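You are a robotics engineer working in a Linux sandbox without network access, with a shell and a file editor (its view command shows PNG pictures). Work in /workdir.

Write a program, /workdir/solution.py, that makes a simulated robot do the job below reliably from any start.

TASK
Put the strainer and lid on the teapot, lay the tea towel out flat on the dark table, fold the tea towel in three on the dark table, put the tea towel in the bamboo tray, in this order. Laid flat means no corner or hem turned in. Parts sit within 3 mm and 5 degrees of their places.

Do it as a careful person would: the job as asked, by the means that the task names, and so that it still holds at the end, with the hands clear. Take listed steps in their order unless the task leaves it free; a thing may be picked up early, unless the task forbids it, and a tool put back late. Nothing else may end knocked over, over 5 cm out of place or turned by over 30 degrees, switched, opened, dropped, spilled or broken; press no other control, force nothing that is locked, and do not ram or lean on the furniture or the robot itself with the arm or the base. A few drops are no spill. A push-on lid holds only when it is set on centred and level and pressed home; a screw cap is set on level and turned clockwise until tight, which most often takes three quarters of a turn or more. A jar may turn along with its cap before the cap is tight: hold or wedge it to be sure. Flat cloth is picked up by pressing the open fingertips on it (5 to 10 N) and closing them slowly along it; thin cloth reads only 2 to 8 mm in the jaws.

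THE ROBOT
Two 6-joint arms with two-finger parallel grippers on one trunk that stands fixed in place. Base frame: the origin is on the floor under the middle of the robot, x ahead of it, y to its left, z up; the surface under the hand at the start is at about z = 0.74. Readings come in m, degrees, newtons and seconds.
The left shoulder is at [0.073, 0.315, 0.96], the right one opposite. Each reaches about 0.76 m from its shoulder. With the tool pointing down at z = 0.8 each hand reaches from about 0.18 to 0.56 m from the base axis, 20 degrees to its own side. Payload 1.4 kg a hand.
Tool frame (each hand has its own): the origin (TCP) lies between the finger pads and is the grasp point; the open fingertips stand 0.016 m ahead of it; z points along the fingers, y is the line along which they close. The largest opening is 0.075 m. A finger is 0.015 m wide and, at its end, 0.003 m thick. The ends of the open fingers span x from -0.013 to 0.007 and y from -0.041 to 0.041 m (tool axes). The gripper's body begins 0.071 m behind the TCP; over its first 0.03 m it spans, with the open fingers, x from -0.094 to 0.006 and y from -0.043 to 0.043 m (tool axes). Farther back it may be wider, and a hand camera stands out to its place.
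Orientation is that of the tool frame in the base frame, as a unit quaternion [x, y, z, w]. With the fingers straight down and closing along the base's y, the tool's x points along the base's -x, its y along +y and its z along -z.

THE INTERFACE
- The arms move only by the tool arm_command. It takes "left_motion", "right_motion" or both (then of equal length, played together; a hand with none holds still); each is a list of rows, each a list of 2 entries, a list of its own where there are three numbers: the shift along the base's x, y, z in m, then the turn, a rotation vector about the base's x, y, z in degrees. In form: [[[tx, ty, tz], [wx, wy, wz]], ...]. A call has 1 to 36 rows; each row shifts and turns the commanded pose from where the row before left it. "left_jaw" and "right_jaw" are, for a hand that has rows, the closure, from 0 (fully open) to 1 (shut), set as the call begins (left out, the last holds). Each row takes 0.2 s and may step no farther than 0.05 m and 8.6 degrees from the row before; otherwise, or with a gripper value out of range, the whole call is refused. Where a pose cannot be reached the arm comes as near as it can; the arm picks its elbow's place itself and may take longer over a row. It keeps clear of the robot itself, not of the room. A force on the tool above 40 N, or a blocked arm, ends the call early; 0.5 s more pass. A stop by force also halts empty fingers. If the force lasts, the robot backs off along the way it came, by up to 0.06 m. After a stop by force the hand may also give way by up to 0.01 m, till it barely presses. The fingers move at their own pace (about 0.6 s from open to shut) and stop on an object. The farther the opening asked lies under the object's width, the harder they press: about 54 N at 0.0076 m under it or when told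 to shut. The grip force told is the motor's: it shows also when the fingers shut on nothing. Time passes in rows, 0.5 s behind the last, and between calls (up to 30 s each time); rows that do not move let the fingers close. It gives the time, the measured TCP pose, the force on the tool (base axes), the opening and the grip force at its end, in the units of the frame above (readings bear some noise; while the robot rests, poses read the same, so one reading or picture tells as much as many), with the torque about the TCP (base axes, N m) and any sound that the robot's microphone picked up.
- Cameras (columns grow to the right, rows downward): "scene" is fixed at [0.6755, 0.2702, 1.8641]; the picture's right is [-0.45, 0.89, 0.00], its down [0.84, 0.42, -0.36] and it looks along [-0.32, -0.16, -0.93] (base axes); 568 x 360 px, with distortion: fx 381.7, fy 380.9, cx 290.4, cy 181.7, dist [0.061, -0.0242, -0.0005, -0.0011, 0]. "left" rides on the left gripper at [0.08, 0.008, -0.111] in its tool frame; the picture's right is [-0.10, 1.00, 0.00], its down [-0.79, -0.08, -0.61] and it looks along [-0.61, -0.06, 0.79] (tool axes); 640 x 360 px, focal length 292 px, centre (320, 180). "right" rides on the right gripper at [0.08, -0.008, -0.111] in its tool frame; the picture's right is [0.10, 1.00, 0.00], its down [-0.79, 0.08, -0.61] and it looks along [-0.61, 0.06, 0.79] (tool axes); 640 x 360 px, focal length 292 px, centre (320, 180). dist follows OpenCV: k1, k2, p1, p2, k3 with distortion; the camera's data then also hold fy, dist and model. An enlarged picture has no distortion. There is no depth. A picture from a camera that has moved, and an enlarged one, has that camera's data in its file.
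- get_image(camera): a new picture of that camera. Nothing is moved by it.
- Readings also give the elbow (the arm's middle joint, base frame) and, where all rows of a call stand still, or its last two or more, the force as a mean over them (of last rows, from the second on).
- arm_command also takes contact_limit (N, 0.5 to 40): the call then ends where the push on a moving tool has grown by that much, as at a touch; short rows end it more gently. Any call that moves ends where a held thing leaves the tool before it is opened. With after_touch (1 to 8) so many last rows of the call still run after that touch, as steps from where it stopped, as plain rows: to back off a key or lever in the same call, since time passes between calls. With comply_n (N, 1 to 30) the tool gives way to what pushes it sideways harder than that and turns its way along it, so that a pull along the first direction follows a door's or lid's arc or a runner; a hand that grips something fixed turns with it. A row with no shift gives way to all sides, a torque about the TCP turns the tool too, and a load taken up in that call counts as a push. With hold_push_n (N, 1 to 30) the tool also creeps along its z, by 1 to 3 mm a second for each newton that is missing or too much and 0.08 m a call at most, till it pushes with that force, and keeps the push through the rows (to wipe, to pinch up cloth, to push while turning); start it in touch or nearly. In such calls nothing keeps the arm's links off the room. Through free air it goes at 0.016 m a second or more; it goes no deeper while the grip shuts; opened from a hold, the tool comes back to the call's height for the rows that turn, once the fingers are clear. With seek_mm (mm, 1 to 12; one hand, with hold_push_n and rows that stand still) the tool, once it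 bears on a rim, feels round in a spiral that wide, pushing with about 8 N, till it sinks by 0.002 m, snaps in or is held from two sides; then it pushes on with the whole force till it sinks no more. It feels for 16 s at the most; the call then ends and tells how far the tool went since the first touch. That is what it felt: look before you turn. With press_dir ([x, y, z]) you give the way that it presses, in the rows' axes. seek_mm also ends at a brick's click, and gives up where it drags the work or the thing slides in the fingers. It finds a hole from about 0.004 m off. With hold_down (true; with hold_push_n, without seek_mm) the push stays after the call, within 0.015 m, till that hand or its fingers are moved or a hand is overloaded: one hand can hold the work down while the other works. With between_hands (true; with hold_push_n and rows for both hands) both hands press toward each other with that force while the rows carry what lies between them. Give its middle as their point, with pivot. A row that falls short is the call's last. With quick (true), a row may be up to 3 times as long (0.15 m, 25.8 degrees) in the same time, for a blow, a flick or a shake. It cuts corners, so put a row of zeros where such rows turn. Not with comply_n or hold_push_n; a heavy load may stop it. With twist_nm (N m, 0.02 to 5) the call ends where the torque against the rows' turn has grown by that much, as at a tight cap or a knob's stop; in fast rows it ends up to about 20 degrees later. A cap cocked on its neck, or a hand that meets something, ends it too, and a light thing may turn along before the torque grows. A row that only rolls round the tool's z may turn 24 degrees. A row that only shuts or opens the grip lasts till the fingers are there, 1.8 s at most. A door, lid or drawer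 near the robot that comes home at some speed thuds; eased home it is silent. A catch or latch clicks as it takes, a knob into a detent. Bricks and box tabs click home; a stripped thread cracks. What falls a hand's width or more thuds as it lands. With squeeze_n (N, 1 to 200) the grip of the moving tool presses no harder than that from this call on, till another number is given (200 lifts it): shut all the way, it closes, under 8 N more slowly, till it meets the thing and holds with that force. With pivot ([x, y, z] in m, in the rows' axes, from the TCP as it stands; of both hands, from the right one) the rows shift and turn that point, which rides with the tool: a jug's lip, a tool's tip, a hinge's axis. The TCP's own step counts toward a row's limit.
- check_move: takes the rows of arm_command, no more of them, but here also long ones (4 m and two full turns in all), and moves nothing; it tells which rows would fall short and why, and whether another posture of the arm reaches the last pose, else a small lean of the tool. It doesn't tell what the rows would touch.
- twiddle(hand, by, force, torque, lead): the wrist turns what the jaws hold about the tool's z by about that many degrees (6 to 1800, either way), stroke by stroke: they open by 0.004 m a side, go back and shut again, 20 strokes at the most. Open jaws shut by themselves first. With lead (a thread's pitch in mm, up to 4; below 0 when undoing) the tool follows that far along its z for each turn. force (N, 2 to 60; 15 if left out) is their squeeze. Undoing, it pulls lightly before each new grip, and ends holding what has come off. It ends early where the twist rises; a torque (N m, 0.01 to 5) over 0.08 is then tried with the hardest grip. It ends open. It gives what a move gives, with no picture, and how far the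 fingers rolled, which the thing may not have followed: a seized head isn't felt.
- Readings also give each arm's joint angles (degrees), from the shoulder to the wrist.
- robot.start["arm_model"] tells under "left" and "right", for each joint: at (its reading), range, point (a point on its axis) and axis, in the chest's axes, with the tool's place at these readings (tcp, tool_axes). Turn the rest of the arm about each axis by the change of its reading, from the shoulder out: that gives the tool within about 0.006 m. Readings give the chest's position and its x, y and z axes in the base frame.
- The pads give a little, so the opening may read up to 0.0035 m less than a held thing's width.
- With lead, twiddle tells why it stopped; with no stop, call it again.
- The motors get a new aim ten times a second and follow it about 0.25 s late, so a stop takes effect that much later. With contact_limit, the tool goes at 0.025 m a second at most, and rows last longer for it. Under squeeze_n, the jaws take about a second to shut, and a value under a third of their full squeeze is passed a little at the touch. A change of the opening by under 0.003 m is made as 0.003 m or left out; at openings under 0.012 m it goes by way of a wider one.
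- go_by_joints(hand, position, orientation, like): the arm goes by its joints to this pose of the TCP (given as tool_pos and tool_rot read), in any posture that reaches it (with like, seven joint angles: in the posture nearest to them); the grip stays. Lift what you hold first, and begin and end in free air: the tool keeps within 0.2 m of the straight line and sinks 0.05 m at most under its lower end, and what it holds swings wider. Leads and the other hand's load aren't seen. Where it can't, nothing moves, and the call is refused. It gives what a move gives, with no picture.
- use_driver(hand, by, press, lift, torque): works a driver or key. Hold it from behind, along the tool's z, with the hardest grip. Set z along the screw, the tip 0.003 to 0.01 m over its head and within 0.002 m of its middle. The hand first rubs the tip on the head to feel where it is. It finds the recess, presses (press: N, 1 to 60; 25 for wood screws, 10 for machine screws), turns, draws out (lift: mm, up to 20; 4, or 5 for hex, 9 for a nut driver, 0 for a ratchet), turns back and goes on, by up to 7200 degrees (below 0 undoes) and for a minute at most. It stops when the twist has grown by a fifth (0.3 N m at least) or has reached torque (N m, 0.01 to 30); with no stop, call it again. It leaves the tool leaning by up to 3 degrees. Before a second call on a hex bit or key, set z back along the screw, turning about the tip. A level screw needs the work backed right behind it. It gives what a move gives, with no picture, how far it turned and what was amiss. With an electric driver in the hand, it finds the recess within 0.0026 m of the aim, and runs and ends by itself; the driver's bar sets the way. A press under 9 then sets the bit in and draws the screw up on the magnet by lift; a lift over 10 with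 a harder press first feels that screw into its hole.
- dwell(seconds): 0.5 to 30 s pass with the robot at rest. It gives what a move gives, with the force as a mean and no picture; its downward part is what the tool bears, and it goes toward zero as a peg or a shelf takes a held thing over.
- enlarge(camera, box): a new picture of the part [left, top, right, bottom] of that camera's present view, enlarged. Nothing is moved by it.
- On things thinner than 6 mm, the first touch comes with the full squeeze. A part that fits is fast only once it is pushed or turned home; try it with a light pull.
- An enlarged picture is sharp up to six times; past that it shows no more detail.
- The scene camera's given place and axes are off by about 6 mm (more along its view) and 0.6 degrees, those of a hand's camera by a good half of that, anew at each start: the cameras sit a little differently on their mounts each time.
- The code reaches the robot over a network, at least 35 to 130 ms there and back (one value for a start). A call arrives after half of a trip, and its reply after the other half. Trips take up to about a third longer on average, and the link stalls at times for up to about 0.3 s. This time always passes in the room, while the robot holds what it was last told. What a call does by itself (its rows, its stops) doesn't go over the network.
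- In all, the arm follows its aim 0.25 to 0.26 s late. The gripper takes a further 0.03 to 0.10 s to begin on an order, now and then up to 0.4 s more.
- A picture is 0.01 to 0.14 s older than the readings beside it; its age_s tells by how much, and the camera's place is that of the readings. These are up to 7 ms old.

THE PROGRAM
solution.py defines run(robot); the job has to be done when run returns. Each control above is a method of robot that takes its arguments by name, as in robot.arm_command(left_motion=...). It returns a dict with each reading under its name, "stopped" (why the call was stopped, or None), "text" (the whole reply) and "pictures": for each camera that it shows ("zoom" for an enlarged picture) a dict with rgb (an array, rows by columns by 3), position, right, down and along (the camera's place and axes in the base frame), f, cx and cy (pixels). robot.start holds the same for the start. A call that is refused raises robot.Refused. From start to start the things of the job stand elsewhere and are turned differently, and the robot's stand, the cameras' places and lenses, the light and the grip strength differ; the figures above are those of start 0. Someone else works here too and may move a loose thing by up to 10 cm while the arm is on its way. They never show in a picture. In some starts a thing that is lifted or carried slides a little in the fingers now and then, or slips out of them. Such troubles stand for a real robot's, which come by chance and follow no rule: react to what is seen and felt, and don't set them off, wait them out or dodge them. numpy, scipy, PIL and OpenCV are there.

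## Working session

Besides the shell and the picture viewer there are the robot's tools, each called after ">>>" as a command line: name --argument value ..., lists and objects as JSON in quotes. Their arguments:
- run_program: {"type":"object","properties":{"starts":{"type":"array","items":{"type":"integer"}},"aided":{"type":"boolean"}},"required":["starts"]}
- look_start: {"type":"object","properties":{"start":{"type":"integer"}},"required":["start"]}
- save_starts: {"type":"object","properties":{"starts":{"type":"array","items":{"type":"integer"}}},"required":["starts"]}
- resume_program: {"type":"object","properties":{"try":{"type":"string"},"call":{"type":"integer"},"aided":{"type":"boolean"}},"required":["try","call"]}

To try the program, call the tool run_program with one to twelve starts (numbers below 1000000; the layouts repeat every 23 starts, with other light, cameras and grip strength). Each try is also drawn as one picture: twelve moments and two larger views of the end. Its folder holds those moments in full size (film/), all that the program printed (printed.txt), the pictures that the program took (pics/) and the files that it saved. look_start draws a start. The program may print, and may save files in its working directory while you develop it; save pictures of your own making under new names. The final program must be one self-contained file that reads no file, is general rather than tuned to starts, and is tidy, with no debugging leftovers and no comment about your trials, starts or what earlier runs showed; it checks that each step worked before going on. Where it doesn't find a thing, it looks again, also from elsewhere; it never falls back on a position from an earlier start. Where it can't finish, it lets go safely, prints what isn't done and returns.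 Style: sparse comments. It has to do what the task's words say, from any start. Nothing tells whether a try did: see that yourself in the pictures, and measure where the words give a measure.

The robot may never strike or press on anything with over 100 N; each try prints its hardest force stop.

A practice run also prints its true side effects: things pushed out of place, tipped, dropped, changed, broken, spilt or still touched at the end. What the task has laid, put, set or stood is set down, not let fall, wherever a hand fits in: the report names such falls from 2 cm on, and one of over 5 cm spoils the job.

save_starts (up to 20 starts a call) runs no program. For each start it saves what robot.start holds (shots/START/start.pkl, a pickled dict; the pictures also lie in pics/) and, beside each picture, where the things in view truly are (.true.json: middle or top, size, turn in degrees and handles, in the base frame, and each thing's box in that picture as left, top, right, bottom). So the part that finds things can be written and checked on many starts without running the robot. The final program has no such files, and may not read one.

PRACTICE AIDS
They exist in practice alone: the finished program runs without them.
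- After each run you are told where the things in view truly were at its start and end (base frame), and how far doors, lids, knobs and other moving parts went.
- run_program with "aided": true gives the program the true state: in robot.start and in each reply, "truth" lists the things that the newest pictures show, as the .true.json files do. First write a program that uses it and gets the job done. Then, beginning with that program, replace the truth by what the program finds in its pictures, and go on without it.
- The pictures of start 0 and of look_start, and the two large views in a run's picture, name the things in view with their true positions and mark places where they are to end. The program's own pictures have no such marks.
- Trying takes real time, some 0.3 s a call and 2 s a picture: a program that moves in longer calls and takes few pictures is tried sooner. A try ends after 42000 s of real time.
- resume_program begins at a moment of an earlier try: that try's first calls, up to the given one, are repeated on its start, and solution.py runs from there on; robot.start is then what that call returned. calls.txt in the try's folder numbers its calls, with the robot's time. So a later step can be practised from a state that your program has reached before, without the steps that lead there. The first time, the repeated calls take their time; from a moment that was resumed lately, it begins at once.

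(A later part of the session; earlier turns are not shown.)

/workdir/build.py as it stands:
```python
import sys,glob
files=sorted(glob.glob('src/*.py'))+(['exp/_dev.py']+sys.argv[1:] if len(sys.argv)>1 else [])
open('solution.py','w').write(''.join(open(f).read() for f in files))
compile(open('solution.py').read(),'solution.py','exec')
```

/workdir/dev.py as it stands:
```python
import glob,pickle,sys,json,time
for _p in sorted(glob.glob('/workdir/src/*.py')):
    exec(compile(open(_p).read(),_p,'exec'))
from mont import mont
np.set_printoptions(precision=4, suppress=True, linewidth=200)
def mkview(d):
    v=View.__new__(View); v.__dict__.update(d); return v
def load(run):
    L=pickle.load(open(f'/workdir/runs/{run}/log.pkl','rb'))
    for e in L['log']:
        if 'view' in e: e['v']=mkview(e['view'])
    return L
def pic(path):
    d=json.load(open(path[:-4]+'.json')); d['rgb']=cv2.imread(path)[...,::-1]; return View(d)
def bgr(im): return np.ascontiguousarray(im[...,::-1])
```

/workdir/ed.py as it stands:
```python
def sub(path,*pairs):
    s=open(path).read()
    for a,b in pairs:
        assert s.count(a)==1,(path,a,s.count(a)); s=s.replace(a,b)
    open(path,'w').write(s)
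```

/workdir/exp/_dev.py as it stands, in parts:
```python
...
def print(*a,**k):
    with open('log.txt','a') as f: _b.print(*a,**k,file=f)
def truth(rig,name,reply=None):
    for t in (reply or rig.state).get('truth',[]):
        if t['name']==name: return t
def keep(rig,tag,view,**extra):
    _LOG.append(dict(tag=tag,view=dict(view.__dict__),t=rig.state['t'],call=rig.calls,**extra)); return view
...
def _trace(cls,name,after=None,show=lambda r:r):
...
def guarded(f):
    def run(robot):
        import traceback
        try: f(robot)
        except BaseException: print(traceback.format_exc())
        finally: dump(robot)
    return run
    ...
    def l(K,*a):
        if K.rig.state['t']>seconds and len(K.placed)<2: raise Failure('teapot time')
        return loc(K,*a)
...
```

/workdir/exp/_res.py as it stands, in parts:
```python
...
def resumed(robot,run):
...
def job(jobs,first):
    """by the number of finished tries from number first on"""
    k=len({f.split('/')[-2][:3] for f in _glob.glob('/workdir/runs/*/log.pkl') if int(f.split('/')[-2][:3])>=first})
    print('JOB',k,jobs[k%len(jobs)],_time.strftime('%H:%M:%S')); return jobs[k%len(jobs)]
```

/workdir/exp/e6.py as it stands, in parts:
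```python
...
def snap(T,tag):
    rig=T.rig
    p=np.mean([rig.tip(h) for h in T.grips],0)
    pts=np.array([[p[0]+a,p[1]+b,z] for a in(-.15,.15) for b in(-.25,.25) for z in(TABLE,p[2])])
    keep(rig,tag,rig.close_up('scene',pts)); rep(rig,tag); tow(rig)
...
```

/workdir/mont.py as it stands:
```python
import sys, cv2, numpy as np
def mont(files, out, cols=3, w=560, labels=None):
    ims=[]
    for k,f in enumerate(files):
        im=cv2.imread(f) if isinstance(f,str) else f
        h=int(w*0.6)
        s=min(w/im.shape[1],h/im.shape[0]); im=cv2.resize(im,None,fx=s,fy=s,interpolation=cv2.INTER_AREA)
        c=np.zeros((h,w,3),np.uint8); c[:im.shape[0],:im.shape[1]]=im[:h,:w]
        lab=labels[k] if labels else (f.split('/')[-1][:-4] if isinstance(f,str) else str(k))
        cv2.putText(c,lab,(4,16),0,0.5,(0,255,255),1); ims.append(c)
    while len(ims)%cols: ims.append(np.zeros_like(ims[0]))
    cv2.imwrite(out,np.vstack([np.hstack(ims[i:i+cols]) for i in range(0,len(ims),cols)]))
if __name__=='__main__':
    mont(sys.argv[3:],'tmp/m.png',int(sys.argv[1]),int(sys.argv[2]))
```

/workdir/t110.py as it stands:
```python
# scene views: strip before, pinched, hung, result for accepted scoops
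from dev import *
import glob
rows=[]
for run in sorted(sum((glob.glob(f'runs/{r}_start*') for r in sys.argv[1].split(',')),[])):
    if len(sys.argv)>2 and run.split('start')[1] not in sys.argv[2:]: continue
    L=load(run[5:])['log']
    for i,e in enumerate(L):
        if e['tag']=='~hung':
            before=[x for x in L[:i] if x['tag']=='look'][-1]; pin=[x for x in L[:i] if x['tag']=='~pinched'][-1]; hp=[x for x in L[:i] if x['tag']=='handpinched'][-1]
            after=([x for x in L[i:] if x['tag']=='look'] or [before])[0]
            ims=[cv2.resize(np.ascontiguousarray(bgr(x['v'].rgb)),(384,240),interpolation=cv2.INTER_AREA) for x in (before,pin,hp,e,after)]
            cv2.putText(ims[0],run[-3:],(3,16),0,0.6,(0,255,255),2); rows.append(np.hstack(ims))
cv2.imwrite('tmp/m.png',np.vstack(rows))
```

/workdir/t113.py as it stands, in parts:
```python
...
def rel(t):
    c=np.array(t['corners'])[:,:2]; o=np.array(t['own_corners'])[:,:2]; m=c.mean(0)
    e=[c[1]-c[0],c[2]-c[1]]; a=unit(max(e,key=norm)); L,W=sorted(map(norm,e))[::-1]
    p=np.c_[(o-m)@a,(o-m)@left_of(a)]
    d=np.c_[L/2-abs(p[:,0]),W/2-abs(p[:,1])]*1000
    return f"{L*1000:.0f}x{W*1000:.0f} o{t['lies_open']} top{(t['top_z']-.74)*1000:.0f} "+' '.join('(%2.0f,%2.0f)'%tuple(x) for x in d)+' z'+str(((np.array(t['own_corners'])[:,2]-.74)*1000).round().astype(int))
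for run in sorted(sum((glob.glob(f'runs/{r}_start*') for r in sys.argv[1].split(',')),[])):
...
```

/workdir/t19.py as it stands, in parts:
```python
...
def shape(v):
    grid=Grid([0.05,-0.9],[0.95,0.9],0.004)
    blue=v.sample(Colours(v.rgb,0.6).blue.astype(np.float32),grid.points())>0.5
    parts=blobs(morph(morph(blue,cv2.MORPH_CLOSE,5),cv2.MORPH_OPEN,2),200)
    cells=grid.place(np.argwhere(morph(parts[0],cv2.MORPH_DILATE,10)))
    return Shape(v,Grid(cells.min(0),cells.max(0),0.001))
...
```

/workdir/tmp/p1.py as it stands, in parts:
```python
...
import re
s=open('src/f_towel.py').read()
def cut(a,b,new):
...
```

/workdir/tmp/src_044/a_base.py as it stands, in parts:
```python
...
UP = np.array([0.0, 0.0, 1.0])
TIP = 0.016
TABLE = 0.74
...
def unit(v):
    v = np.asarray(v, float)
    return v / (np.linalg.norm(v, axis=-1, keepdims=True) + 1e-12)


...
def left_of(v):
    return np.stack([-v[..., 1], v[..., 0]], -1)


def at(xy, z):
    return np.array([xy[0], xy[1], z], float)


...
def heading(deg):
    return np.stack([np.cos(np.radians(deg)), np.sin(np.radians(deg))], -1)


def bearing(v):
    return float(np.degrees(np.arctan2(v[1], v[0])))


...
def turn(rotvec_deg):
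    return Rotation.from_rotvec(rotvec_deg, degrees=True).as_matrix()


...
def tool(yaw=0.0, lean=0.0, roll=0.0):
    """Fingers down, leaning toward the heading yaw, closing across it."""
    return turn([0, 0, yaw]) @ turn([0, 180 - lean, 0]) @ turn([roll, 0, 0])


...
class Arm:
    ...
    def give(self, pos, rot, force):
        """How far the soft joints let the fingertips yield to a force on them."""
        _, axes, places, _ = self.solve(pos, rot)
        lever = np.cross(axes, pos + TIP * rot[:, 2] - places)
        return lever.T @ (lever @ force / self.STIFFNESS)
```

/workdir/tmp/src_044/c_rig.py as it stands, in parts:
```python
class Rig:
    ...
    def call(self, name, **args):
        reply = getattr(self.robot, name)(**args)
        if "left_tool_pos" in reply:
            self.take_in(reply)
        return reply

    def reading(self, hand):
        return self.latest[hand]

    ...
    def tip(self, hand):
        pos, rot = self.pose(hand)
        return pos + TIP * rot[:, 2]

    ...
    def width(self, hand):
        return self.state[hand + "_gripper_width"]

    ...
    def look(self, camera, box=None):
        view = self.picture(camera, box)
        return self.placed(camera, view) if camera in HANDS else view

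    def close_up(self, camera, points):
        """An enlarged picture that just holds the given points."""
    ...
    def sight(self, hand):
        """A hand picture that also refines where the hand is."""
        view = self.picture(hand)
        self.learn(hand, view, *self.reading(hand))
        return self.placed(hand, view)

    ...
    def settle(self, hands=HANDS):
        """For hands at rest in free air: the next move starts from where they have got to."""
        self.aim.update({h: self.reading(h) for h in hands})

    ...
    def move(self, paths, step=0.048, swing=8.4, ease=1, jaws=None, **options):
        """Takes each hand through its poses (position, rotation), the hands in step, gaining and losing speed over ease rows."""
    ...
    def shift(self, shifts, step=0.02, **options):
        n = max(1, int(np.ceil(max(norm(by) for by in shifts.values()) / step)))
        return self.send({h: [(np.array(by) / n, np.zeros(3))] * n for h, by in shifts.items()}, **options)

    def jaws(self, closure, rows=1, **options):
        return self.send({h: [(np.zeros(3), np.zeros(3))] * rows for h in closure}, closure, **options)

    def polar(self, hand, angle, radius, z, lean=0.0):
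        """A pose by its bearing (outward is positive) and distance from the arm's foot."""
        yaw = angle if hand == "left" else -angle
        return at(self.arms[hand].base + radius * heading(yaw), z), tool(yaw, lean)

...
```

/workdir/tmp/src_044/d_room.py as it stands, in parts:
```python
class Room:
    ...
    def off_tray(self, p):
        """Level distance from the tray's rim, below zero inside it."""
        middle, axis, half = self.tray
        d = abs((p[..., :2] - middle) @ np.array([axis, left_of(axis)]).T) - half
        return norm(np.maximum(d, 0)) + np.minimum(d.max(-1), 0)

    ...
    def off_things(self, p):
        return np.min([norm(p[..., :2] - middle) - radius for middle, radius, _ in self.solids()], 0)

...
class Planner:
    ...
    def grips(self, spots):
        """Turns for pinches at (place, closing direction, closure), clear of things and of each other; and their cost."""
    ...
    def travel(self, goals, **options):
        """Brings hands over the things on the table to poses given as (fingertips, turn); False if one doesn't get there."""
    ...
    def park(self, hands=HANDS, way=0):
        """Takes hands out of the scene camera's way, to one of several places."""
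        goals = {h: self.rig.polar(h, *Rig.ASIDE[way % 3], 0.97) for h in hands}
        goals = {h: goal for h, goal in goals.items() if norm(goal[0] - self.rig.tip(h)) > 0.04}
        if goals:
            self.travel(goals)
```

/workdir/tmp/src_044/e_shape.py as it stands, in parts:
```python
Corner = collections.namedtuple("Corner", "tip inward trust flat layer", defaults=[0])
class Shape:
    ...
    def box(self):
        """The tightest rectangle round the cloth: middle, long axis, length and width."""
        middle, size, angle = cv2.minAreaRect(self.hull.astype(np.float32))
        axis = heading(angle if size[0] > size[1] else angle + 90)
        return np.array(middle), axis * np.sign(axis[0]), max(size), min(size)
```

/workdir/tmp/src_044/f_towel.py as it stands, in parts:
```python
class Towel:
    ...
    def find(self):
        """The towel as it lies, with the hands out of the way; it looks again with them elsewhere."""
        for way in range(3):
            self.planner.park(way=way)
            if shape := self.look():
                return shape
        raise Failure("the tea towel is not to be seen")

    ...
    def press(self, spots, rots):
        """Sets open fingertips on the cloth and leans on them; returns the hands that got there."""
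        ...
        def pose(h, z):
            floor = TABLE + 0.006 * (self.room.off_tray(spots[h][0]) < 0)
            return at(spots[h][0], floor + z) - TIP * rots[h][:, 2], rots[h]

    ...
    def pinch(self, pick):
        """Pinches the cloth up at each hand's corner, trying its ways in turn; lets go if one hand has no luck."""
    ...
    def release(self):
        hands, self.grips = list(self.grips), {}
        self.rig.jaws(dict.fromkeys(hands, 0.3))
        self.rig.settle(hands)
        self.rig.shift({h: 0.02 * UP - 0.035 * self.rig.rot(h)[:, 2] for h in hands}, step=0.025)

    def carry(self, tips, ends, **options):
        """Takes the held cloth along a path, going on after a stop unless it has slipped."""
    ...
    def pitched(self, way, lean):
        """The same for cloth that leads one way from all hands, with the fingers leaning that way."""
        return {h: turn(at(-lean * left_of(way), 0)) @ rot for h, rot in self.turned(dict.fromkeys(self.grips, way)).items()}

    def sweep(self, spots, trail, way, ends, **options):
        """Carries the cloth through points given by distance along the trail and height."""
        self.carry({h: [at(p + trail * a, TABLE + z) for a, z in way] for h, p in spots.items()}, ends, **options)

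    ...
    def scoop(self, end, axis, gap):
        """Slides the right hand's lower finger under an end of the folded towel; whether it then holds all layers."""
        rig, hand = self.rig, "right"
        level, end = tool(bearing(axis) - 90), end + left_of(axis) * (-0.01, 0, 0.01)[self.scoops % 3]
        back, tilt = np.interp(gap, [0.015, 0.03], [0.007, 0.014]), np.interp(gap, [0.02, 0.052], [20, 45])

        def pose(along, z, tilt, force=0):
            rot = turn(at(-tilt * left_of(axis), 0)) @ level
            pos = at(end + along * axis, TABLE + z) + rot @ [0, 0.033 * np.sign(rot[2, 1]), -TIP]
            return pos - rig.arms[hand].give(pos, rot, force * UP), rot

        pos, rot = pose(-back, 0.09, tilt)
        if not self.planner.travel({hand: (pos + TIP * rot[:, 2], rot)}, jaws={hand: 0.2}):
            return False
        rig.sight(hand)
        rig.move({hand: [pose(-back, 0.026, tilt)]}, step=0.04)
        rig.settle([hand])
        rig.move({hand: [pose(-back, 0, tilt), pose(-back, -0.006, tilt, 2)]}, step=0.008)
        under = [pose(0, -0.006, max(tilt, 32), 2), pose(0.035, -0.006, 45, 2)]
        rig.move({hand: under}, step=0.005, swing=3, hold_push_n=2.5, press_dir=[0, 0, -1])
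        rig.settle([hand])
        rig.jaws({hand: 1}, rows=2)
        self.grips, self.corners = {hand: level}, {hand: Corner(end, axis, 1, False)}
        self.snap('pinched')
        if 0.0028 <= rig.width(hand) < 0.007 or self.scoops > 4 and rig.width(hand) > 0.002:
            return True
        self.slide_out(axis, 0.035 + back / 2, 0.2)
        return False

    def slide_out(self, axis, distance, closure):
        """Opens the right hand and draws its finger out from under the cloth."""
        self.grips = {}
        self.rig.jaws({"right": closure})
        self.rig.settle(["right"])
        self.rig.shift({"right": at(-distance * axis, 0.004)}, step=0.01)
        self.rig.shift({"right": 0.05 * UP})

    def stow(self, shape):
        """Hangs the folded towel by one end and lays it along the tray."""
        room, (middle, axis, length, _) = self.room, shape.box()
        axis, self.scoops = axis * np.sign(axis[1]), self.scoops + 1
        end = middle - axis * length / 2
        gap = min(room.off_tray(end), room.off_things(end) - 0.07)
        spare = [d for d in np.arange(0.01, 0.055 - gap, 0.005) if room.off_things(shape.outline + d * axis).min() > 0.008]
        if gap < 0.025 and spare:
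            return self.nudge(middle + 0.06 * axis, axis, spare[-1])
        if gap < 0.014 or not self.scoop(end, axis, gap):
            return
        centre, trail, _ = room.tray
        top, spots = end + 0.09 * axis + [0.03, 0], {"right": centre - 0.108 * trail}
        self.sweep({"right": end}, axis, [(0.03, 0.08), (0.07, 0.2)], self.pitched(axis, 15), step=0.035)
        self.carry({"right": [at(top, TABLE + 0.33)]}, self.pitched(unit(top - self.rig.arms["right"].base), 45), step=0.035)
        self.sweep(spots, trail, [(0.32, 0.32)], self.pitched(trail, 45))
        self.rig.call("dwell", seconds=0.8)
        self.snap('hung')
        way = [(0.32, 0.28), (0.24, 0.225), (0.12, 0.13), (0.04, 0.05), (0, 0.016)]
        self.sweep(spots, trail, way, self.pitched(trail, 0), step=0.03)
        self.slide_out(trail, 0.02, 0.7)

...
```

```bash
cd /workdir; python3 - <<'E'
from ed import sub
sub('src/f_towel.py',
("""        def pose(along, z, tilt, force=0):
            rot = turn(at(-tilt * left_of(axis), 0)) @ level
            pos = at(end + along * axis, TABLE + z) + rot @ [0, 0.033 * np.sign(rot[2, 1]), -TIP]
            return pos - rig.arms[hand].give(pos, rot, force * UP), rot
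""","""        def pose(along, z, tilt):
            rot = turn(at(-tilt * left_of(axis), 0)) @ level
            pos = at(end + along * axis, TABLE + z) + rot @ [0, 0.033 * np.sign(rot[2, 1]), -TIP]
            return pos - rig.arms[hand].give(pos, rot, UP * (z < 0)), rot
"""),
("""        rig.move({hand: [pose(-back, 0, tilt), pose(-back, -0.006, tilt, 2)]}, step=0.008)
        under = [pose(0, -0.006, max(tilt, 32), 2), pose(0.035, -0.006, 45, 2)]
        rig.move({hand: under}, step=0.005, swing=3, hold_push_n=2.5, press_dir=[0, 0, -1])
        rig.settle([hand])
        rig.jaws({hand: 1}, rows=2)
""","""        rig.move({hand: [pose(-back, 0, tilt), pose(-back, -0.006, tilt)]}, step=0.008)
        held_back = rig.reading(hand)[0][2] - rig.aim[hand][0][2]
        low = -0.006 - np.clip(0.007 - held_back, 0, 0.006)
        under = [pose(-back, low, tilt), pose(0, low, max(tilt, 32)), pose(0.035, low, 45)]
        rig.move({hand: under}, step=0.005, swing=3, hold_push_n=1, press_dir=[0, 0, -1])
        rig.jaws({hand: 1}, rows=2)
        rig.settle([hand])
"""),
("""        if 0.0028 <= rig.width(hand) < 0.007 or self.scoops > 4 and rig.width(hand) > 0.002:
""","""        if 3.5 - 0.25 * self.scoops < 1000 * rig.width(hand) < 6.2 + 0.5 * self.scoops:
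"""),
("""        way = [(0.32, 0.28), (0.24, 0.225), (0.12, 0.13), (0.04, 0.05), (0, 0.016)]
""","""        way = [(0.32, 0.275), (0.24, 0.22), (0.12, 0.125), (0.04, 0.045), (0, 0.011)]
"""))
E
cat > exp/e27.py <<'E'
for _n in ('scoop','nudge'): _trace(Towel,_n)
def corners(T,tag):
    r=T.rig.call('get_image',camera='scene'); t=truth(T.rig,'tea towel',r); c,trail,_=T.room.tray
    if t: print('  CORNERS',tag,'tip',T.rig.tip('right').round(3),'z',T.rig.rot('right')[:,2].round(2),((np.array(t['own_corners'])-T.rig.tip('right'))*1000).round().astype(int).tolist())
def side(T,tag):
    p=T.rig.tip('right'); pts=np.array([[p[0]+a,p[1]+b,z] for a in(-.05,.2) for b in(-.1,.1) for z in(TABLE,p[2]+.02)])
    keep(T.rig,'side'+tag,T.rig.close_up('left',pts)); corners(T,tag)
def stow2(T,shape,pitch=45,lat=0,start=.32,watch=False,mid=None,step=.03):
    room,(middle,axis,length,_)=T.room,shape.box()
    axis,T.scoops=axis*np.sign(axis[1]),T.scoops+1
    end=middle-axis*length/2; gap=min(room.off_tray(end),room.off_things(end)-0.07)
    if not T.scoop(end,axis,gap): return False
    centre,trail,_=room.tray; top,spot=end+0.09*axis+[0.03,0],centre-0.108*trail
    T.sweep({'right':end},axis,[(0.03,0.08),(0.07,0.2)],T.pitched(axis,15),step=0.035)
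    if watch: corners(T,'half')
    T.carry({'right':[at(top,TABLE+0.33)]},T.pitched(unit(top-T.rig.arms['right'].base),pitch),step=0.035)
    if watch: corners(T,'up')
    def pts(way): return {'right':[at(spot+a*trail+lat*s*left_of(trail),TABLE+z) for a,z,s in way]}
    T.carry(pts([(start,.315,1)]),T.pitched(trail,pitch))
    if watch: T.planner.travel({'left':T.rig.polar('left',-50,.38,.93,45)})
    T.rig.call('dwell',seconds=0.8); T.snap('hung'); corners(T,'hung')
    way=[(start,.275,1),(.24,.22,.3),(.12,.125,0),(.04,.045,0),(0,.011,0)]
    if watch:
        side(T,'hung')
        for k,w in enumerate(way[:4]): T.carry(pts([w]),T.pitched(trail,pitch*[.9,.7,.35,.1][k]),step=step); side(T,str(k))
        way=way[4:]
    T.carry(pts(way),T.pitched(trail,0),step=step)
    T.slide_out(trail,0.02,0.7); return True
JOBS=[('044_start397',v) for v in (dict(watch=True),dict(),dict(lat=-.04),dict(pitch=10))]
def test(robot):
    J,v=job(JOBS,45); rig,room,planner,T=resumed(robot,J); rig.jaws({'left':0},squeeze_n=200)
    for _ in range(3):
        if stow2(T,T.find(),**v): break
    T.find()
run=guarded(test)
E
python3 build.py exp/_res.py exp/e27.py; grep -n "^LOOK 4 " runs/044_start397/log.txt; sed -n 128,145p runs/044_start397/calls.txt | cut -c1-150; sed -n '/^13[0-9] /p' runs/044_start397/moves.txt | cut -c1-100; ls runs | tail -3
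```

```text
85:LOOK 4 t=212 real=557 call=141 area=0.041 box=[0.305 0.149] flat=False 
128 191.8 s get_image
129 192.4 s get_image
130 194.4 s arm_command
131 196.2 s arm_command
132 198.0 s arm_command
133 200.7 s arm_command
134 200.8 s get_image
135 200.8 s enlarge
136 205.3 s arm_command
137 206.5 s arm_command
138 207.7 s arm_command
139 211.7 s arm_command
140 211.8 s get_image
141 212.7 s enlarge
142 215.8 s arm_command
143 215.9 s get_image
144 218.0 s arm_command
145 219.8 s arm_command
130 t=194 n=3 | l tip=[0.36  0.09  0.762] lag=[ 0. -0. -1.] z=[ 0.1 -0.1 -1. ] F=[ 2. -2.  2.] w=37.
131 t=196 n=6 | l tip=[0.36  0.09  0.738] lag=[ -9.   6. -16.] z=[ 0.1 -0.1 -1. ] F=[ 3. -2. 13.] w=
132 t=198 n=2 | l tip=[0.362 0.084 0.738] lag=[-11.  11. -17.] z=[ 0.2 -0.2 -1. ] F=[ 1. -1. 12.] w=
133 t=201 n=9 | l tip=[0.275 0.085 0.982] lag=[-3.  2.  2.] z=[ 0.3 -0.4 -0.9] F=[ 1. -3.  2.] w=1.8
136 t=205 n=17 | l tip=[0.389 0.104 0.755] lag=[-4.  3.  2.] z=[-0.  -0.2 -1. ] F=[ 5. -4. -0.] w=1.
137 t=206 n=1 | l tip=[0.386 0.108 0.754] lag=[-1. -1.  4.] z=[-0.  -0.2 -1. ] F=[-1.  0.  0.] w=52.
138 t=208 n=3 | l tip=[0.385 0.112 0.804] lag=[3. 0. 4.] z=[-0.1 -0.2 -1. ] F=[-1. -0. -2.] w=52.5/0
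139 t=212 n=15 | l tip=[0.187 0.536 0.969] lag=[-0.  2.  1.] z=[ 0. -0. -1.] F=[-1. -6. -3.] w=52.5/
044_start409
044_start410
044_start411
```

>>> save_starts --starts '[397,407,404]'

```text
shots/397: start.pkl, pics/000_scene.true.json, pics/000_right.true.json, pics/000_left.true.json
shots/407: start.pkl, pics/000_scene.true.json, pics/000_right.true.json, pics/000_left.true.json
shots/404: start.pkl, pics/000_scene.true.json, pics/000_right.true.json, pics/000_left.true.json
```

>>> resume_program --try "runs/044_start397" --call 141 --aided true

```text
start 397: the program ran to its end; ended at 316 s after 87 calls; force stops 0; side effects: none; picture: runs/046_start397/film.png
truly, at the start (base frame, m): teapot middle [0.551, 0.25, 0.778], turned -115.0 degrees; tea strainer middle [0.41, 0.204, 0.77], turned -121.0 degrees; teapot lid middle [0.278, 0.028, 0.757], turned -2.0 degrees; tea towel middle [0.39, -0.185, 0.761], its own corners [[0.338, -0.085, 0.741], [0.353, -0.181, 0.741], [0.499, -0.245, 0.741], [0.372, -0.233, 0.783]], 18% lying open; dark table top [0.485, -0.1, 0.74], turned -90.0 degrees; towel tray top [0.41, -0.46, 0.746], turned -90.0 degrees; bamboo tray middle [0.41, -0.46, 0.751], turned -90.0 degrees
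truly, at the end (base frame, m): teapot middle [0.551, 0.25, 0.778], turned -115.0 degrees; tea strainer middle [0.551, 0.249, 0.796], turned -111.0 degrees; teapot lid middle [0.551, 0.249, 0.836], turned 19.0 degrees; tea towel middle [0.414, -0.442, 0.75], its own corners [[0.55, -0.535, 0.747], [0.278, -0.477, 0.747], [0.275, -0.383, 0.751], [0.567, -0.4, 0.763]], 33% lying open; dark table top [0.485, -0.1, 0.74], turned -90.0 degrees; towel tray top [0.41, -0.46, 0.746], turned -90.0 degrees; bamboo tray middle [0.41, -0.46, 0.751], turned -90.0 degrees
```

>>> resume_program --try "runs/044_start397" --call 141 --aided true

```text
start 397: the program ran to its end; ended at 247 s after 25 calls; force stops 0; side effects: none; picture: runs/047_start397/film.png
truly, at the start (base frame, m): teapot middle [0.551, 0.25, 0.778], turned -115.0 degrees; tea strainer middle [0.41, 0.204, 0.77], turned -121.0 degrees; teapot lid middle [0.278, 0.028, 0.757], turned -2.0 degrees; tea towel middle [0.39, -0.185, 0.761], its own corners [[0.338, -0.085, 0.741], [0.353, -0.181, 0.741], [0.499, -0.245, 0.741], [0.372, -0.233, 0.783]], 18% lying open; dark table top [0.485, -0.1, 0.74], turned -90.0 degrees; towel tray top [0.41, -0.46, 0.746], turned -90.0 degrees; bamboo tray middle [0.41, -0.46, 0.751], turned -90.0 degrees
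truly, at the end (base frame, m): teapot middle [0.551, 0.25, 0.778], turned -115.0 degrees; tea strainer middle [0.551, 0.249, 0.796], turned -111.0 degrees; teapot lid middle [0.551, 0.249, 0.836], turned 19.0 degrees; tea towel middle [0.418, -0.446, 0.754], its own corners [[0.601, -0.431, 0.768], [0.378, -0.481, 0.747], [0.259, -0.392, 0.75], [0.551, -0.405, 0.75]], 36% lying open; dark table top [0.485, -0.1, 0.74], turned -90.0 degrees; towel tray top [0.41, -0.46, 0.746], turned -90.0 degrees; bamboo tray middle [0.41, -0.46, 0.751], turned -90.0 degrees
```

>>> resume_program --try "runs/044_start397" --call 141 --aided true

```text
start 397: the program ran to its end; ended at 246 s after 25 calls; force stops 0; side effects: none; picture: runs/048_start397/film.png
truly, at the start (base frame, m): teapot middle [0.551, 0.25, 0.778], turned -115.0 degrees; tea strainer middle [0.41, 0.204, 0.77], turned -121.0 degrees; teapot lid middle [0.278, 0.028, 0.757], turned -2.0 degrees; tea towel middle [0.39, -0.185, 0.761], its own corners [[0.338, -0.085, 0.741], [0.353, -0.181, 0.741], [0.499, -0.245, 0.741], [0.372, -0.233, 0.783]], 18% lying open; dark table top [0.485, -0.1, 0.74], turned -90.0 degrees; towel tray top [0.41, -0.46, 0.746], turned -90.0 degrees; bamboo tray middle [0.41, -0.46, 0.751], turned -90.0 degrees
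truly, at the end (base frame, m): teapot middle [0.551, 0.25, 0.778], turned -115.0 degrees; tea strainer middle [0.551, 0.249, 0.796], turned -111.0 degrees; teapot lid middle [0.551, 0.249, 0.836], turned 19.0 degrees; tea towel middle [0.434, -0.451, 0.751], its own corners [[0.606, -0.445, 0.782], [0.435, -0.369, 0.755], [0.281, -0.383, 0.753], [0.57, -0.411, 0.752]], 38% lying open; dark table top [0.485, -0.1, 0.74], turned -90.0 degrees; towel tray top [0.41, -0.46, 0.746], turned -90.0 degrees; bamboo tray middle [0.41, -0.46, 0.751], turned -90.0 degrees
```

>>> resume_program --try "runs/044_start397" --call 141 --aided true

```text
start 397: the program ran to its end; ended at 285 s after 53 calls; force stops 0; side effects: none; picture: runs/049_start397/film.png
truly, at the start (base frame, m): teapot middle [0.551, 0.25, 0.778], turned -115.0 degrees; tea strainer middle [0.41, 0.204, 0.77], turned -121.0 degrees; teapot lid middle [0.278, 0.028, 0.757], turned -2.0 degrees; tea towel middle [0.39, -0.185, 0.761], its own corners [[0.338, -0.085, 0.741], [0.353, -0.181, 0.741], [0.499, -0.245, 0.741], [0.372, -0.233, 0.783]], 18% lying open; dark table top [0.485, -0.1, 0.74], turned -90.0 degrees; towel tray top [0.41, -0.46, 0.746], turned -90.0 degrees; bamboo tray middle [0.41, -0.46, 0.751], turned -90.0 degrees
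truly, at the end (base frame, m): teapot middle [0.551, 0.25, 0.778], turned -115.0 degrees; tea strainer middle [0.551, 0.249, 0.796], turned -111.0 degrees; teapot lid middle [0.551, 0.249, 0.836], turned 19.0 degrees; tea towel middle [0.44, -0.444, 0.753], its own corners [[0.63, -0.397, 0.765], [0.481, -0.353, 0.753], [0.296, -0.445, 0.747], [0.559, -0.408, 0.754]], 37% lying open; dark table top [0.485, -0.1, 0.74], turned -90.0 degrees; towel tray top [0.41, -0.46, 0.746], turned -90.0 degrees; bamboo tray middle [0.41, -0.46, 0.751], turned -90.0 degrees
```

```bash
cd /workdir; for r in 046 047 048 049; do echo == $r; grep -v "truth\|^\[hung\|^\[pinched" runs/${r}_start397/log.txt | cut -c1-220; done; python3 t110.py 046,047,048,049
```

```text
== 046
JOB 0 ('044_start397', {'watch': True}) 20:03:44
LOOK 0 t=234 real=369 call=21 area=0.041 box=[0.305 0.149] flat=False 
    SHUT r z=0.759 F=3 lean=43 open=60 w=3.1 
   scoop -> False t 251.0
LOOK 1 t=254 real=414 call=35 area=0.041 box=[0.305 0.149] flat=False 
    SHUT r z=0.759 F=4 lean=43 open=60 w=2.5 
   scoop -> False t 270.5
LOOK 2 t=274 real=460 call=49 area=0.041 box=[0.302 0.15 ] flat=False 
    SHUT r z=0.759 F=2 lean=43 open=60 w=4.5 
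   scoop -> True t 286.1
  CORNERS half tip [ 0.438 -0.112  0.935] z [ 0.05  0.57 -0.82] [[89, 117, -194], [47, -1, -13], [-43, -66, -11], [-47, 121, -188]]
  CORNERS up tip [ 0.468 -0.089  1.064] z [ 0.33  0.67 -0.66] [[68, -60, -243], [44, -19, -12], [-60, -46, -27], [-9, 25, -259]]
  CORNERS hung tip [ 0.611 -0.448  1.051] z [ 0.76 -0.1  -0.64] [[-11, -85, -246], [8, -46, -14], [-55, 38, -29], [43, 25, -259]]
  CORNERS hung tip [ 0.611 -0.448  1.051] z [ 0.76 -0.1  -0.64] [[-10, -85, -246], [8, -46, -14], [-55, 38, -29], [43, 25, -259]]
  CORNERS 0 tip [ 0.613 -0.452  1.016] z [ 0.71 -0.11 -0.69] [[-14, -89, -246], [5, -49, -14], [-56, 35, -26], [38, 22, -260]]
  CORNERS 1 tip [ 0.536 -0.451  0.958] z [ 0.53  0.   -0.85] [[71, -83, -217], [3, -44, -22], [-59, 34, -11], [118, 46, -217]]
  CORNERS 2 tip [ 0.416 -0.446  0.861] z [ 0.28  0.01 -0.96] [[199, -82, -114], [-1, -47, -19], [-46, 36, -10], [214, 47, -118]]
  CORNERS 3 tip [ 0.338 -0.448  0.785] z [ 0.1   0.01 -0.99] [[243, -85, -36], [-2, -46, -18], [-28, 44, -11], [258, 49, -20]]
LOOK 3 t=314 real=606 call=87 area=0.039 box=[0.3   0.134] flat=False 
== 047
JOB 1 ('044_start397', {}) 20:09:01
LOOK 0 t=215 real=5 call=4 area=0.041 box=[0.305 0.149] flat=False 
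    SHUT r z=0.759 F=2 lean=44 open=60 w=3.5 
   scoop -> True t 227.7
  CORNERS hung tip [ 0.613 -0.448  1.054] z [ 0.77 -0.11 -0.63] [[-39, 46, -296], [-15, -13, -155], [-50, 37, 3], [48, 23, -253]]
LOOK 1 t=246 real=106 call=25 area=0.042 box=[0.344 0.173] flat=False 
== 048
JOB 2 ('044_start397', {'lat': -0.04}) 20:11:12
LOOK 0 t=215 real=4 call=4 area=0.041 box=[0.305 0.149] flat=False 
    SHUT r z=0.759 F=6 lean=43 open=60 w=3.4 
   scoop -> True t 228.0
  CORNERS hung tip [ 0.613 -0.489  1.051] z [ 0.81 -0.06 -0.58] [[19, 21, -310], [11, 90, -139], [-33, 54, 24], [52, 52, -255]]
LOOK 1 t=246 real=73 call=25 area=0.044 box=[0.336 0.176] flat=False 
== 049
JOB 3 ('044_start397', {'pitch': 10}) 20:12:45
LOOK 0 t=215 real=4 call=4 area=0.041 box=[0.305 0.149] flat=False 
    SHUT r z=0.759 F=2 lean=44 open=60 w=3.0 
   scoop -> False t 231.2
LOOK 1 t=235 real=32 call=18 area=0.042 box=[0.308 0.148] flat=False 
    SHUT r z=0.759 F=2 lean=43 open=60 w=2.9 
   scoop -> False t 250.6
LOOK 2 t=254 real=61 call=32 area=0.042 box=[0.306 0.149] flat=False 
    SHUT r z=0.759 F=0 lean=43 open=60 w=2.8 
   scoop -> True t 265.6
  CORNERS hung tip [ 0.615 -0.449  1.049] z [ 0.71 -0.27 -0.66] [[17, 80, -308], [23, 90, -201], [-39, 22, -30], [51, 11, -264]]
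LOOK 3 t=284 real=129 call=53 area=0.044 box=[0.358 0.186] flat=False 
```

View /workdir/tmp/m.png

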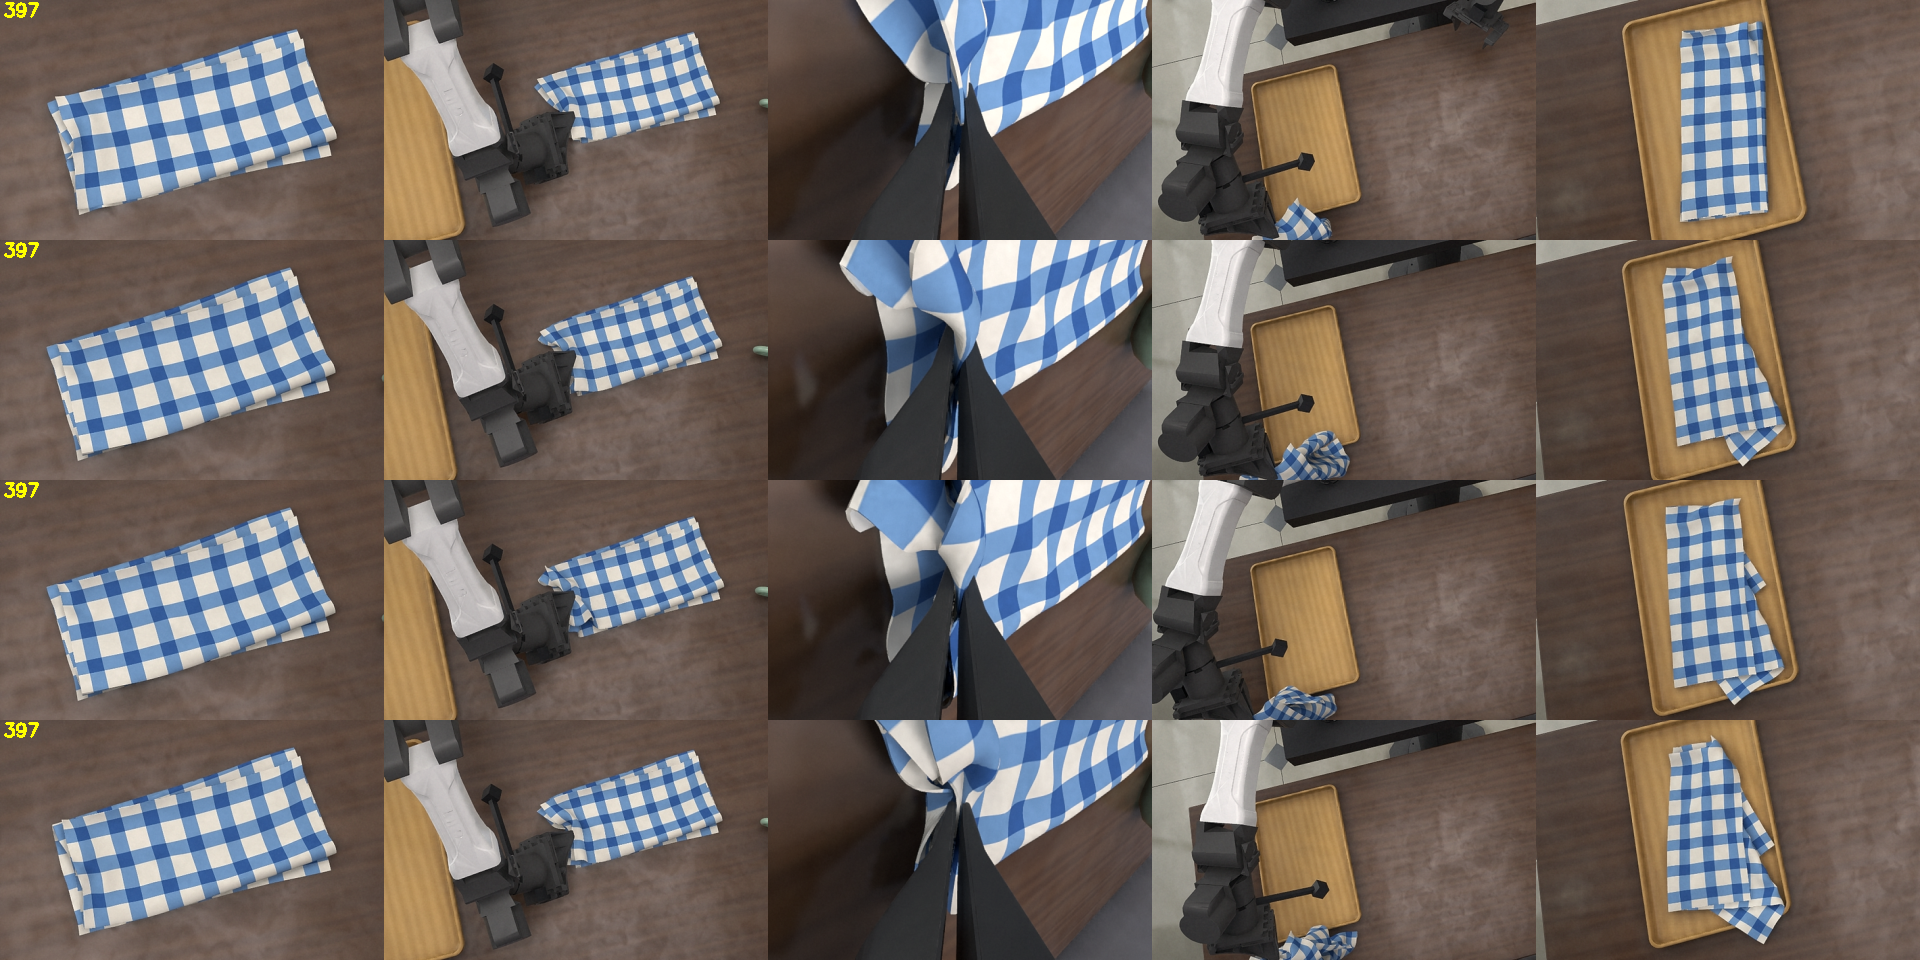

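```bash
cd /workdir; cat > exp/_stow.py <<'E'
for _n in ('scoop','nudge'): _trace(Towel,_n)
def corners(T,tag):
    r=T.rig.call('get_image',camera='scene'); t=truth(T.rig,'tea towel',r)
    if t: print('  CORNERS',tag,'z',T.rig.rot('right')[:,2].round(2),((np.array(t['own_corners'])-T.rig.tip('right'))*1000).round().astype(int).tolist())
def ends(T):
    middle,axis,length,_=T.find().box(); axis=axis*np.sign(axis[1]); return middle-axis*length/2,axis
def grab(T,end,axis,inset,angle,closure):
    T.ways=lambda pick,h:[(end+inset*axis,heading(bearing(axis)+angle),closure)]
    ok=T.pinch({'right':Corner(end,axis,1,False)}); del T.ways
    return ok
def scoop2(T,end,axis,tilts=(45,45,45),force=1,side=0,depth=.035,back=.014,across=0,first=0.0,closure=.2):
    rig,hand=T.rig,'right'; level=tool(bearing(axis)-90); end=end+side*left_of(axis)
    def pose(along,z,tilt,s=0):
        rot=turn(at(-tilt*left_of(axis),0))@level
        pos=at(end+along*axis+s*left_of(axis),TABLE+z)+rot@[0,(0.003+.0375*(1-closure))*np.sign(rot[2,1]),-TIP]
        return pos-rig.arms[hand].give(pos,rot,UP*force*(z<0)),rot
    t=tilts[0]; pos,rot=pose(-back,0.09,t)
    T.planner.travel({hand:(pos+TIP*rot[:,2],rot)},jaws={hand:closure}); rig.sight(hand)
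    rig.move({hand:[pose(-back,0.026,t)]},step=0.04); rig.settle([hand])
    rig.move({hand:[pose(-back,0,t),pose(-back,-0.006,t)]},step=0.008)
    low=-0.006-np.clip(0.007-(rig.reading(hand)[0][2]-rig.aim[hand][0][2]),0,0.006)
    rig.move({hand:[pose(-back,low,t),pose(first,low,tilts[1]),pose(depth,low,tilts[2],across)]},step=0.005,swing=3,hold_push_n=force,press_dir=[0,0,-1])
    keep(rig,'handopen',rig.look(hand,[160,90,480,270]))
    rig.jaws({hand:1},rows=2); rig.settle([hand])
    T.grips,T.corners={hand:level},{hand:Corner(end,axis,1,False)}
def hold(T,spot,axis):
    spots={'left':(spot,left_of(axis),0.1)}; rots=T.planner.grips(spots)[0]; T.corners={'left':Corner(spot,axis,1,False)}
    T.planner.travel({'left':(at(spot,T.HOVER),rots['left'])},jaws={'left':.1}); T.rig.sight('left'); T.press(spots,rots)
def unhold(T):
    T.rig.settle(['left']); T.rig.shift({'left':.04*UP}); T.planner.park(['left'])
def carry_in(T,end,axis,pinched=False,pitch=45,lat=0,start=.32,back=.108):
    centre,trail,_=T.room.tray; top,spot=end+0.09*axis+[0.03,0],centre-back*trail
    T.snap('pinched')
    T.sweep({'right':end},axis,[(0.06,0.06)],T.pitched(axis,40*(not pinched)),step=0.02); keep(T.rig,'handlift',T.rig.look('right')); corners(T,'lift')
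    T.sweep({'right':end},axis,[(0.07,0.2)],T.pitched(axis,15),step=0.035)
    T.carry({'right':[at(top,TABLE+0.33)]},T.pitched(unit(top-T.rig.arms['right'].base),pitch),step=0.035)
    def pts(way): return {'right':[at(spot+a*trail+lat*s*left_of(trail),TABLE+z) for a,z,s in way]}
    T.carry(pts([(start,.315,1)]),T.pitched(trail,pitch))
    T.rig.call('dwell',seconds=0.8); T.snap('hung'); corners(T,'hung')
    T.carry(pts([(start,.275,1),(.24,.22,.3),(.12,.125,0),(.04,.045,0),(0,.011,0)]),T.pitched(trail,0),step=.03)
    T.release() if pinched else T.slide_out(trail,0.02,0.7)
def test(robot):
    J,f,v=job(JOBS,FIRST); rig,room,planner,T=resumed(robot,J); rig.jaws({'left':0},squeeze_n=200)
    globals()[f](T,**v); T.find()
run=guarded(test)
def pinch0(T,inset,closure,angle=0):
    end,axis=ends(T)
    if grab(T,end,axis,inset,angle,closure): carry_in(T,end,axis,True,back=.14-inset)
def ridge(T,closure=.5,inset=.012,**k):
    end,axis=ends(T)
    if grab(T,end,axis,inset,90,closure): T.release()
    plain(T,**k)
def plain(T,held=0,lay={},**k):
    end,axis=ends(T)
    if held: hold(T,end+held*axis,axis)
    scoop2(T,end,axis,**k)
    if held: unhold(T)
    carry_in(T,end,axis,**lay)
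E
cat > exp/e28.py <<'E'
FIRST=50; S='044_start397'
JOBS=[(S,'pinch0',dict(inset=.027,closure=.5)),(S,'ridge',{}),(S,'plain',dict(tilts=(8,12,45),first=.012,force=2)),(S,'plain',dict(held=.1,tilts=(8,12,45),first=.012,force=2)),
 (S,'plain',dict(held=.11,side=.062,across=-.055,first=.015)),(S,'plain',dict(tilts=(65,65,60),force=2))]
E
cat > t114.py <<'E'
# resumed stow experiments: strip, open, pinched, lifted, result
from dev import *
import glob
rows=[]
for run in sorted(glob.glob('runs/*_start*')):
    if not int(sys.argv[1])<=int(run[5:8])<=int(sys.argv[2]): continue
    print('==',run[5:],*[l.rstrip()[:170] for l in open(run+'/log.txt') if l.startswith(('JOB','  CORNERS h','    SHUT','Traceback')) or 'Error' in l or 'Mishap' in l],sep='\n')
    L=load(run[5:])['log']; last=lambda t:([x for x in L if x['tag']==t] or [None])[-1]
    looks=[x for x in L if x['tag']=='look']; t=looks[-1].get('truth')
    if t: print('  open',t['lies_open'],((np.array(t['own_corners'])-t['centre'])*1000).round().astype(int).tolist())
    ims=[cv2.resize(np.ascontiguousarray(bgr(x['v'].rgb)),(320,190),interpolation=cv2.INTER_AREA) if x else np.zeros((190,320,3),np.uint8) for x in (looks[-2] if len(looks)>1 else None,last('handopen'),last('handpinched'),last('handlift'),looks[-1])]
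    cv2.putText(ims[0],run[5:8],(3,16),0,0.6,(0,255,255),2); rows.append(np.hstack(ims))
cv2.imwrite('tmp/m.png',np.vstack(rows))
E
python3 build.py exp/_res.py exp/_stow.py exp/e28.py
```

```text
(no output)
```

>>> resume_program --try "runs/044_start397" --call 141 --aided true

```text
start 397: the program ran to its end; ended at 248 s after 26 calls; force stops 0; side effects: none; picture: runs/050_start397/film.png
truly, at the start (base frame, m): teapot middle [0.551, 0.25, 0.778], turned -115.0 degrees; tea strainer middle [0.41, 0.204, 0.77], turned -121.0 degrees; teapot lid middle [0.278, 0.028, 0.757], turned -2.0 degrees; tea towel middle [0.39, -0.185, 0.761], its own corners [[0.338, -0.085, 0.741], [0.353, -0.181, 0.741], [0.499, -0.245, 0.741], [0.372, -0.233, 0.783]], 18% lying open; dark table top [0.485, -0.1, 0.74], turned -90.0 degrees; towel tray top [0.41, -0.46, 0.746], turned -90.0 degrees; bamboo tray middle [0.41, -0.46, 0.751], turned -90.0 degrees
truly, at the end (base frame, m): teapot middle [0.551, 0.25, 0.778], turned -115.0 degrees; tea strainer middle [0.551, 0.249, 0.796], turned -111.0 degrees; teapot lid middle [0.551, 0.249, 0.836], turned 19.0 degrees; tea towel middle [0.443, -0.473, 0.755], its own corners [[0.62, -0.448, 0.791], [0.439, -0.434, 0.747], [0.285, -0.388, 0.751], [0.569, -0.437, 0.757]], 36% lying open; dark table top [0.485, -0.1, 0.74], turned -90.0 degrees; towel tray top [0.41, -0.46, 0.746], turned -90.0 degrees; bamboo tray middle [0.41, -0.46, 0.751], turned -90.0 degrees
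```

>>> resume_program --try "runs/044_start397" --call 141 --aided true

```text
start 397: the program ran to its end; ended at 270 s after 39 calls; force stops 0; side effects: none; picture: runs/051_start397/film.png
truly, at the start (base frame, m): teapot middle [0.551, 0.25, 0.778], turned -115.0 degrees; tea strainer middle [0.41, 0.204, 0.77], turned -121.0 degrees; teapot lid middle [0.278, 0.028, 0.757], turned -2.0 degrees; tea towel middle [0.39, -0.185, 0.761], its own corners [[0.338, -0.085, 0.741], [0.353, -0.181, 0.741], [0.499, -0.245, 0.741], [0.372, -0.233, 0.783]], 18% lying open; dark table top [0.485, -0.1, 0.74], turned -90.0 degrees; towel tray top [0.41, -0.46, 0.746], turned -90.0 degrees; bamboo tray middle [0.41, -0.46, 0.751], turned -90.0 degrees
truly, at the end (base frame, m): teapot middle [0.551, 0.25, 0.778], turned -115.0 degrees; tea strainer middle [0.551, 0.249, 0.796], turned -111.0 degrees; teapot lid middle [0.551, 0.249, 0.836], turned 19.0 degrees; tea towel middle [0.394, -0.46, 0.752], its own corners [[0.545, -0.525, 0.747], [0.317, -0.465, 0.75], [0.246, -0.401, 0.763], [0.539, -0.411, 0.757]], 32% lying open; dark table top [0.485, -0.1, 0.74], turned -90.0 degrees; towel tray top [0.41, -0.46, 0.746], turned -90.0 degrees; bamboo tray middle [0.41, -0.46, 0.751], turned -90.0 degrees
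```

>>> resume_program --try "runs/044_start397" --call 141 --aided true

```text
start 397: the program ran to its end; ended at 252 s after 29 calls; force stops 0; side effects: none; picture: runs/052_start397/film.png
truly, at the start (base frame, m): teapot middle [0.551, 0.25, 0.778], turned -115.0 degrees; tea strainer middle [0.41, 0.204, 0.77], turned -121.0 degrees; teapot lid middle [0.278, 0.028, 0.757], turned -2.0 degrees; tea towel middle [0.39, -0.185, 0.761], its own corners [[0.338, -0.085, 0.741], [0.353, -0.181, 0.741], [0.499, -0.245, 0.741], [0.372, -0.233, 0.783]], 18% lying open; dark table top [0.485, -0.1, 0.74], turned -90.0 degrees; towel tray top [0.41, -0.46, 0.746], turned -90.0 degrees; bamboo tray middle [0.41, -0.46, 0.751], turned -90.0 degrees
truly, at the end (base frame, m): teapot middle [0.551, 0.25, 0.778], turned -115.0 degrees; tea strainer middle [0.551, 0.249, 0.796], turned -111.0 degrees; teapot lid middle [0.551, 0.249, 0.836], turned 19.0 degrees; tea towel middle [0.399, -0.45, 0.751], its own corners [[0.55, -0.502, 0.747], [0.296, -0.467, 0.747], [0.252, -0.393, 0.768], [0.545, -0.39, 0.753]], 33% lying open; dark table top [0.485, -0.1, 0.74], turned -90.0 degrees; towel tray top [0.41, -0.46, 0.746], turned -90.0 degrees; bamboo tray middle [0.41, -0.46, 0.751], turned -90.0 degrees
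```

>>> resume_program --try "runs/044_start397" --call 141 --aided true

```text
start 397: the program ran to its end; ended at 260 s after 35 calls; force stops 0; side effects: none; picture: runs/053_start397/film.png
truly, at the start (base frame, m): teapot middle [0.551, 0.25, 0.778], turned -115.0 degrees; tea strainer middle [0.41, 0.204, 0.77], turned -121.0 degrees; teapot lid middle [0.278, 0.028, 0.757], turned -2.0 degrees; tea towel middle [0.39, -0.185, 0.761], its own corners [[0.338, -0.085, 0.741], [0.353, -0.181, 0.741], [0.499, -0.245, 0.741], [0.372, -0.233, 0.783]], 18% lying open; dark table top [0.485, -0.1, 0.74], turned -90.0 degrees; towel tray top [0.41, -0.46, 0.746], turned -90.0 degrees; bamboo tray middle [0.41, -0.46, 0.751], turned -90.0 degrees
truly, at the end (base frame, m): teapot middle [0.551, 0.25, 0.778], turned -115.0 degrees; tea strainer middle [0.551, 0.249, 0.796], turned -111.0 degrees; teapot lid middle [0.551, 0.249, 0.836], turned 19.0 degrees; tea towel middle [0.443, -0.026, 0.744], its own corners [[0.511, 0.118, 0.741], [0.515, -0.176, 0.741], [0.386, -0.167, 0.765], [0.375, 0.119, 0.749]], 35% lying open; dark table top [0.485, -0.1, 0.74], turned -90.0 degrees; towel tray top [0.41, -0.46, 0.746], turned -90.0 degrees; bamboo tray middle [0.41, -0.46, 0.751], turned -90.0 degrees
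```

>>> resume_program --try "runs/044_start397" --call 141 --aided true

```text
start 397: the program ran to its end; ended at 264 s after 35 calls; force stops 0; side effects: none; picture: runs/054_start397/film.png
truly, at the start (base frame, m): teapot middle [0.551, 0.25, 0.778], turned -115.0 degrees; tea strainer middle [0.41, 0.204, 0.77], turned -121.0 degrees; teapot lid middle [0.278, 0.028, 0.757], turned -2.0 degrees; tea towel middle [0.39, -0.185, 0.761], its own corners [[0.338, -0.085, 0.741], [0.353, -0.181, 0.741], [0.499, -0.245, 0.741], [0.372, -0.233, 0.783]], 18% lying open; dark table top [0.485, -0.1, 0.74], turned -90.0 degrees; towel tray top [0.41, -0.46, 0.746], turned -90.0 degrees; bamboo tray middle [0.41, -0.46, 0.751], turned -90.0 degrees
truly, at the end (base frame, m): teapot middle [0.551, 0.25, 0.778], turned -115.0 degrees; tea strainer middle [0.551, 0.249, 0.796], turned -111.0 degrees; teapot lid middle [0.551, 0.249, 0.836], turned 19.0 degrees; tea towel middle [0.414, -0.453, 0.75], its own corners [[0.567, -0.501, 0.747], [0.316, -0.476, 0.747], [0.274, -0.419, 0.784], [0.553, -0.367, 0.753]], 33% lying open; dark table top [0.485, -0.1, 0.74], turned -90.0 degrees; towel tray top [0.41, -0.46, 0.746], turned -90.0 degrees; bamboo tray middle [0.41, -0.46, 0.751], turned -90.0 degrees
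```

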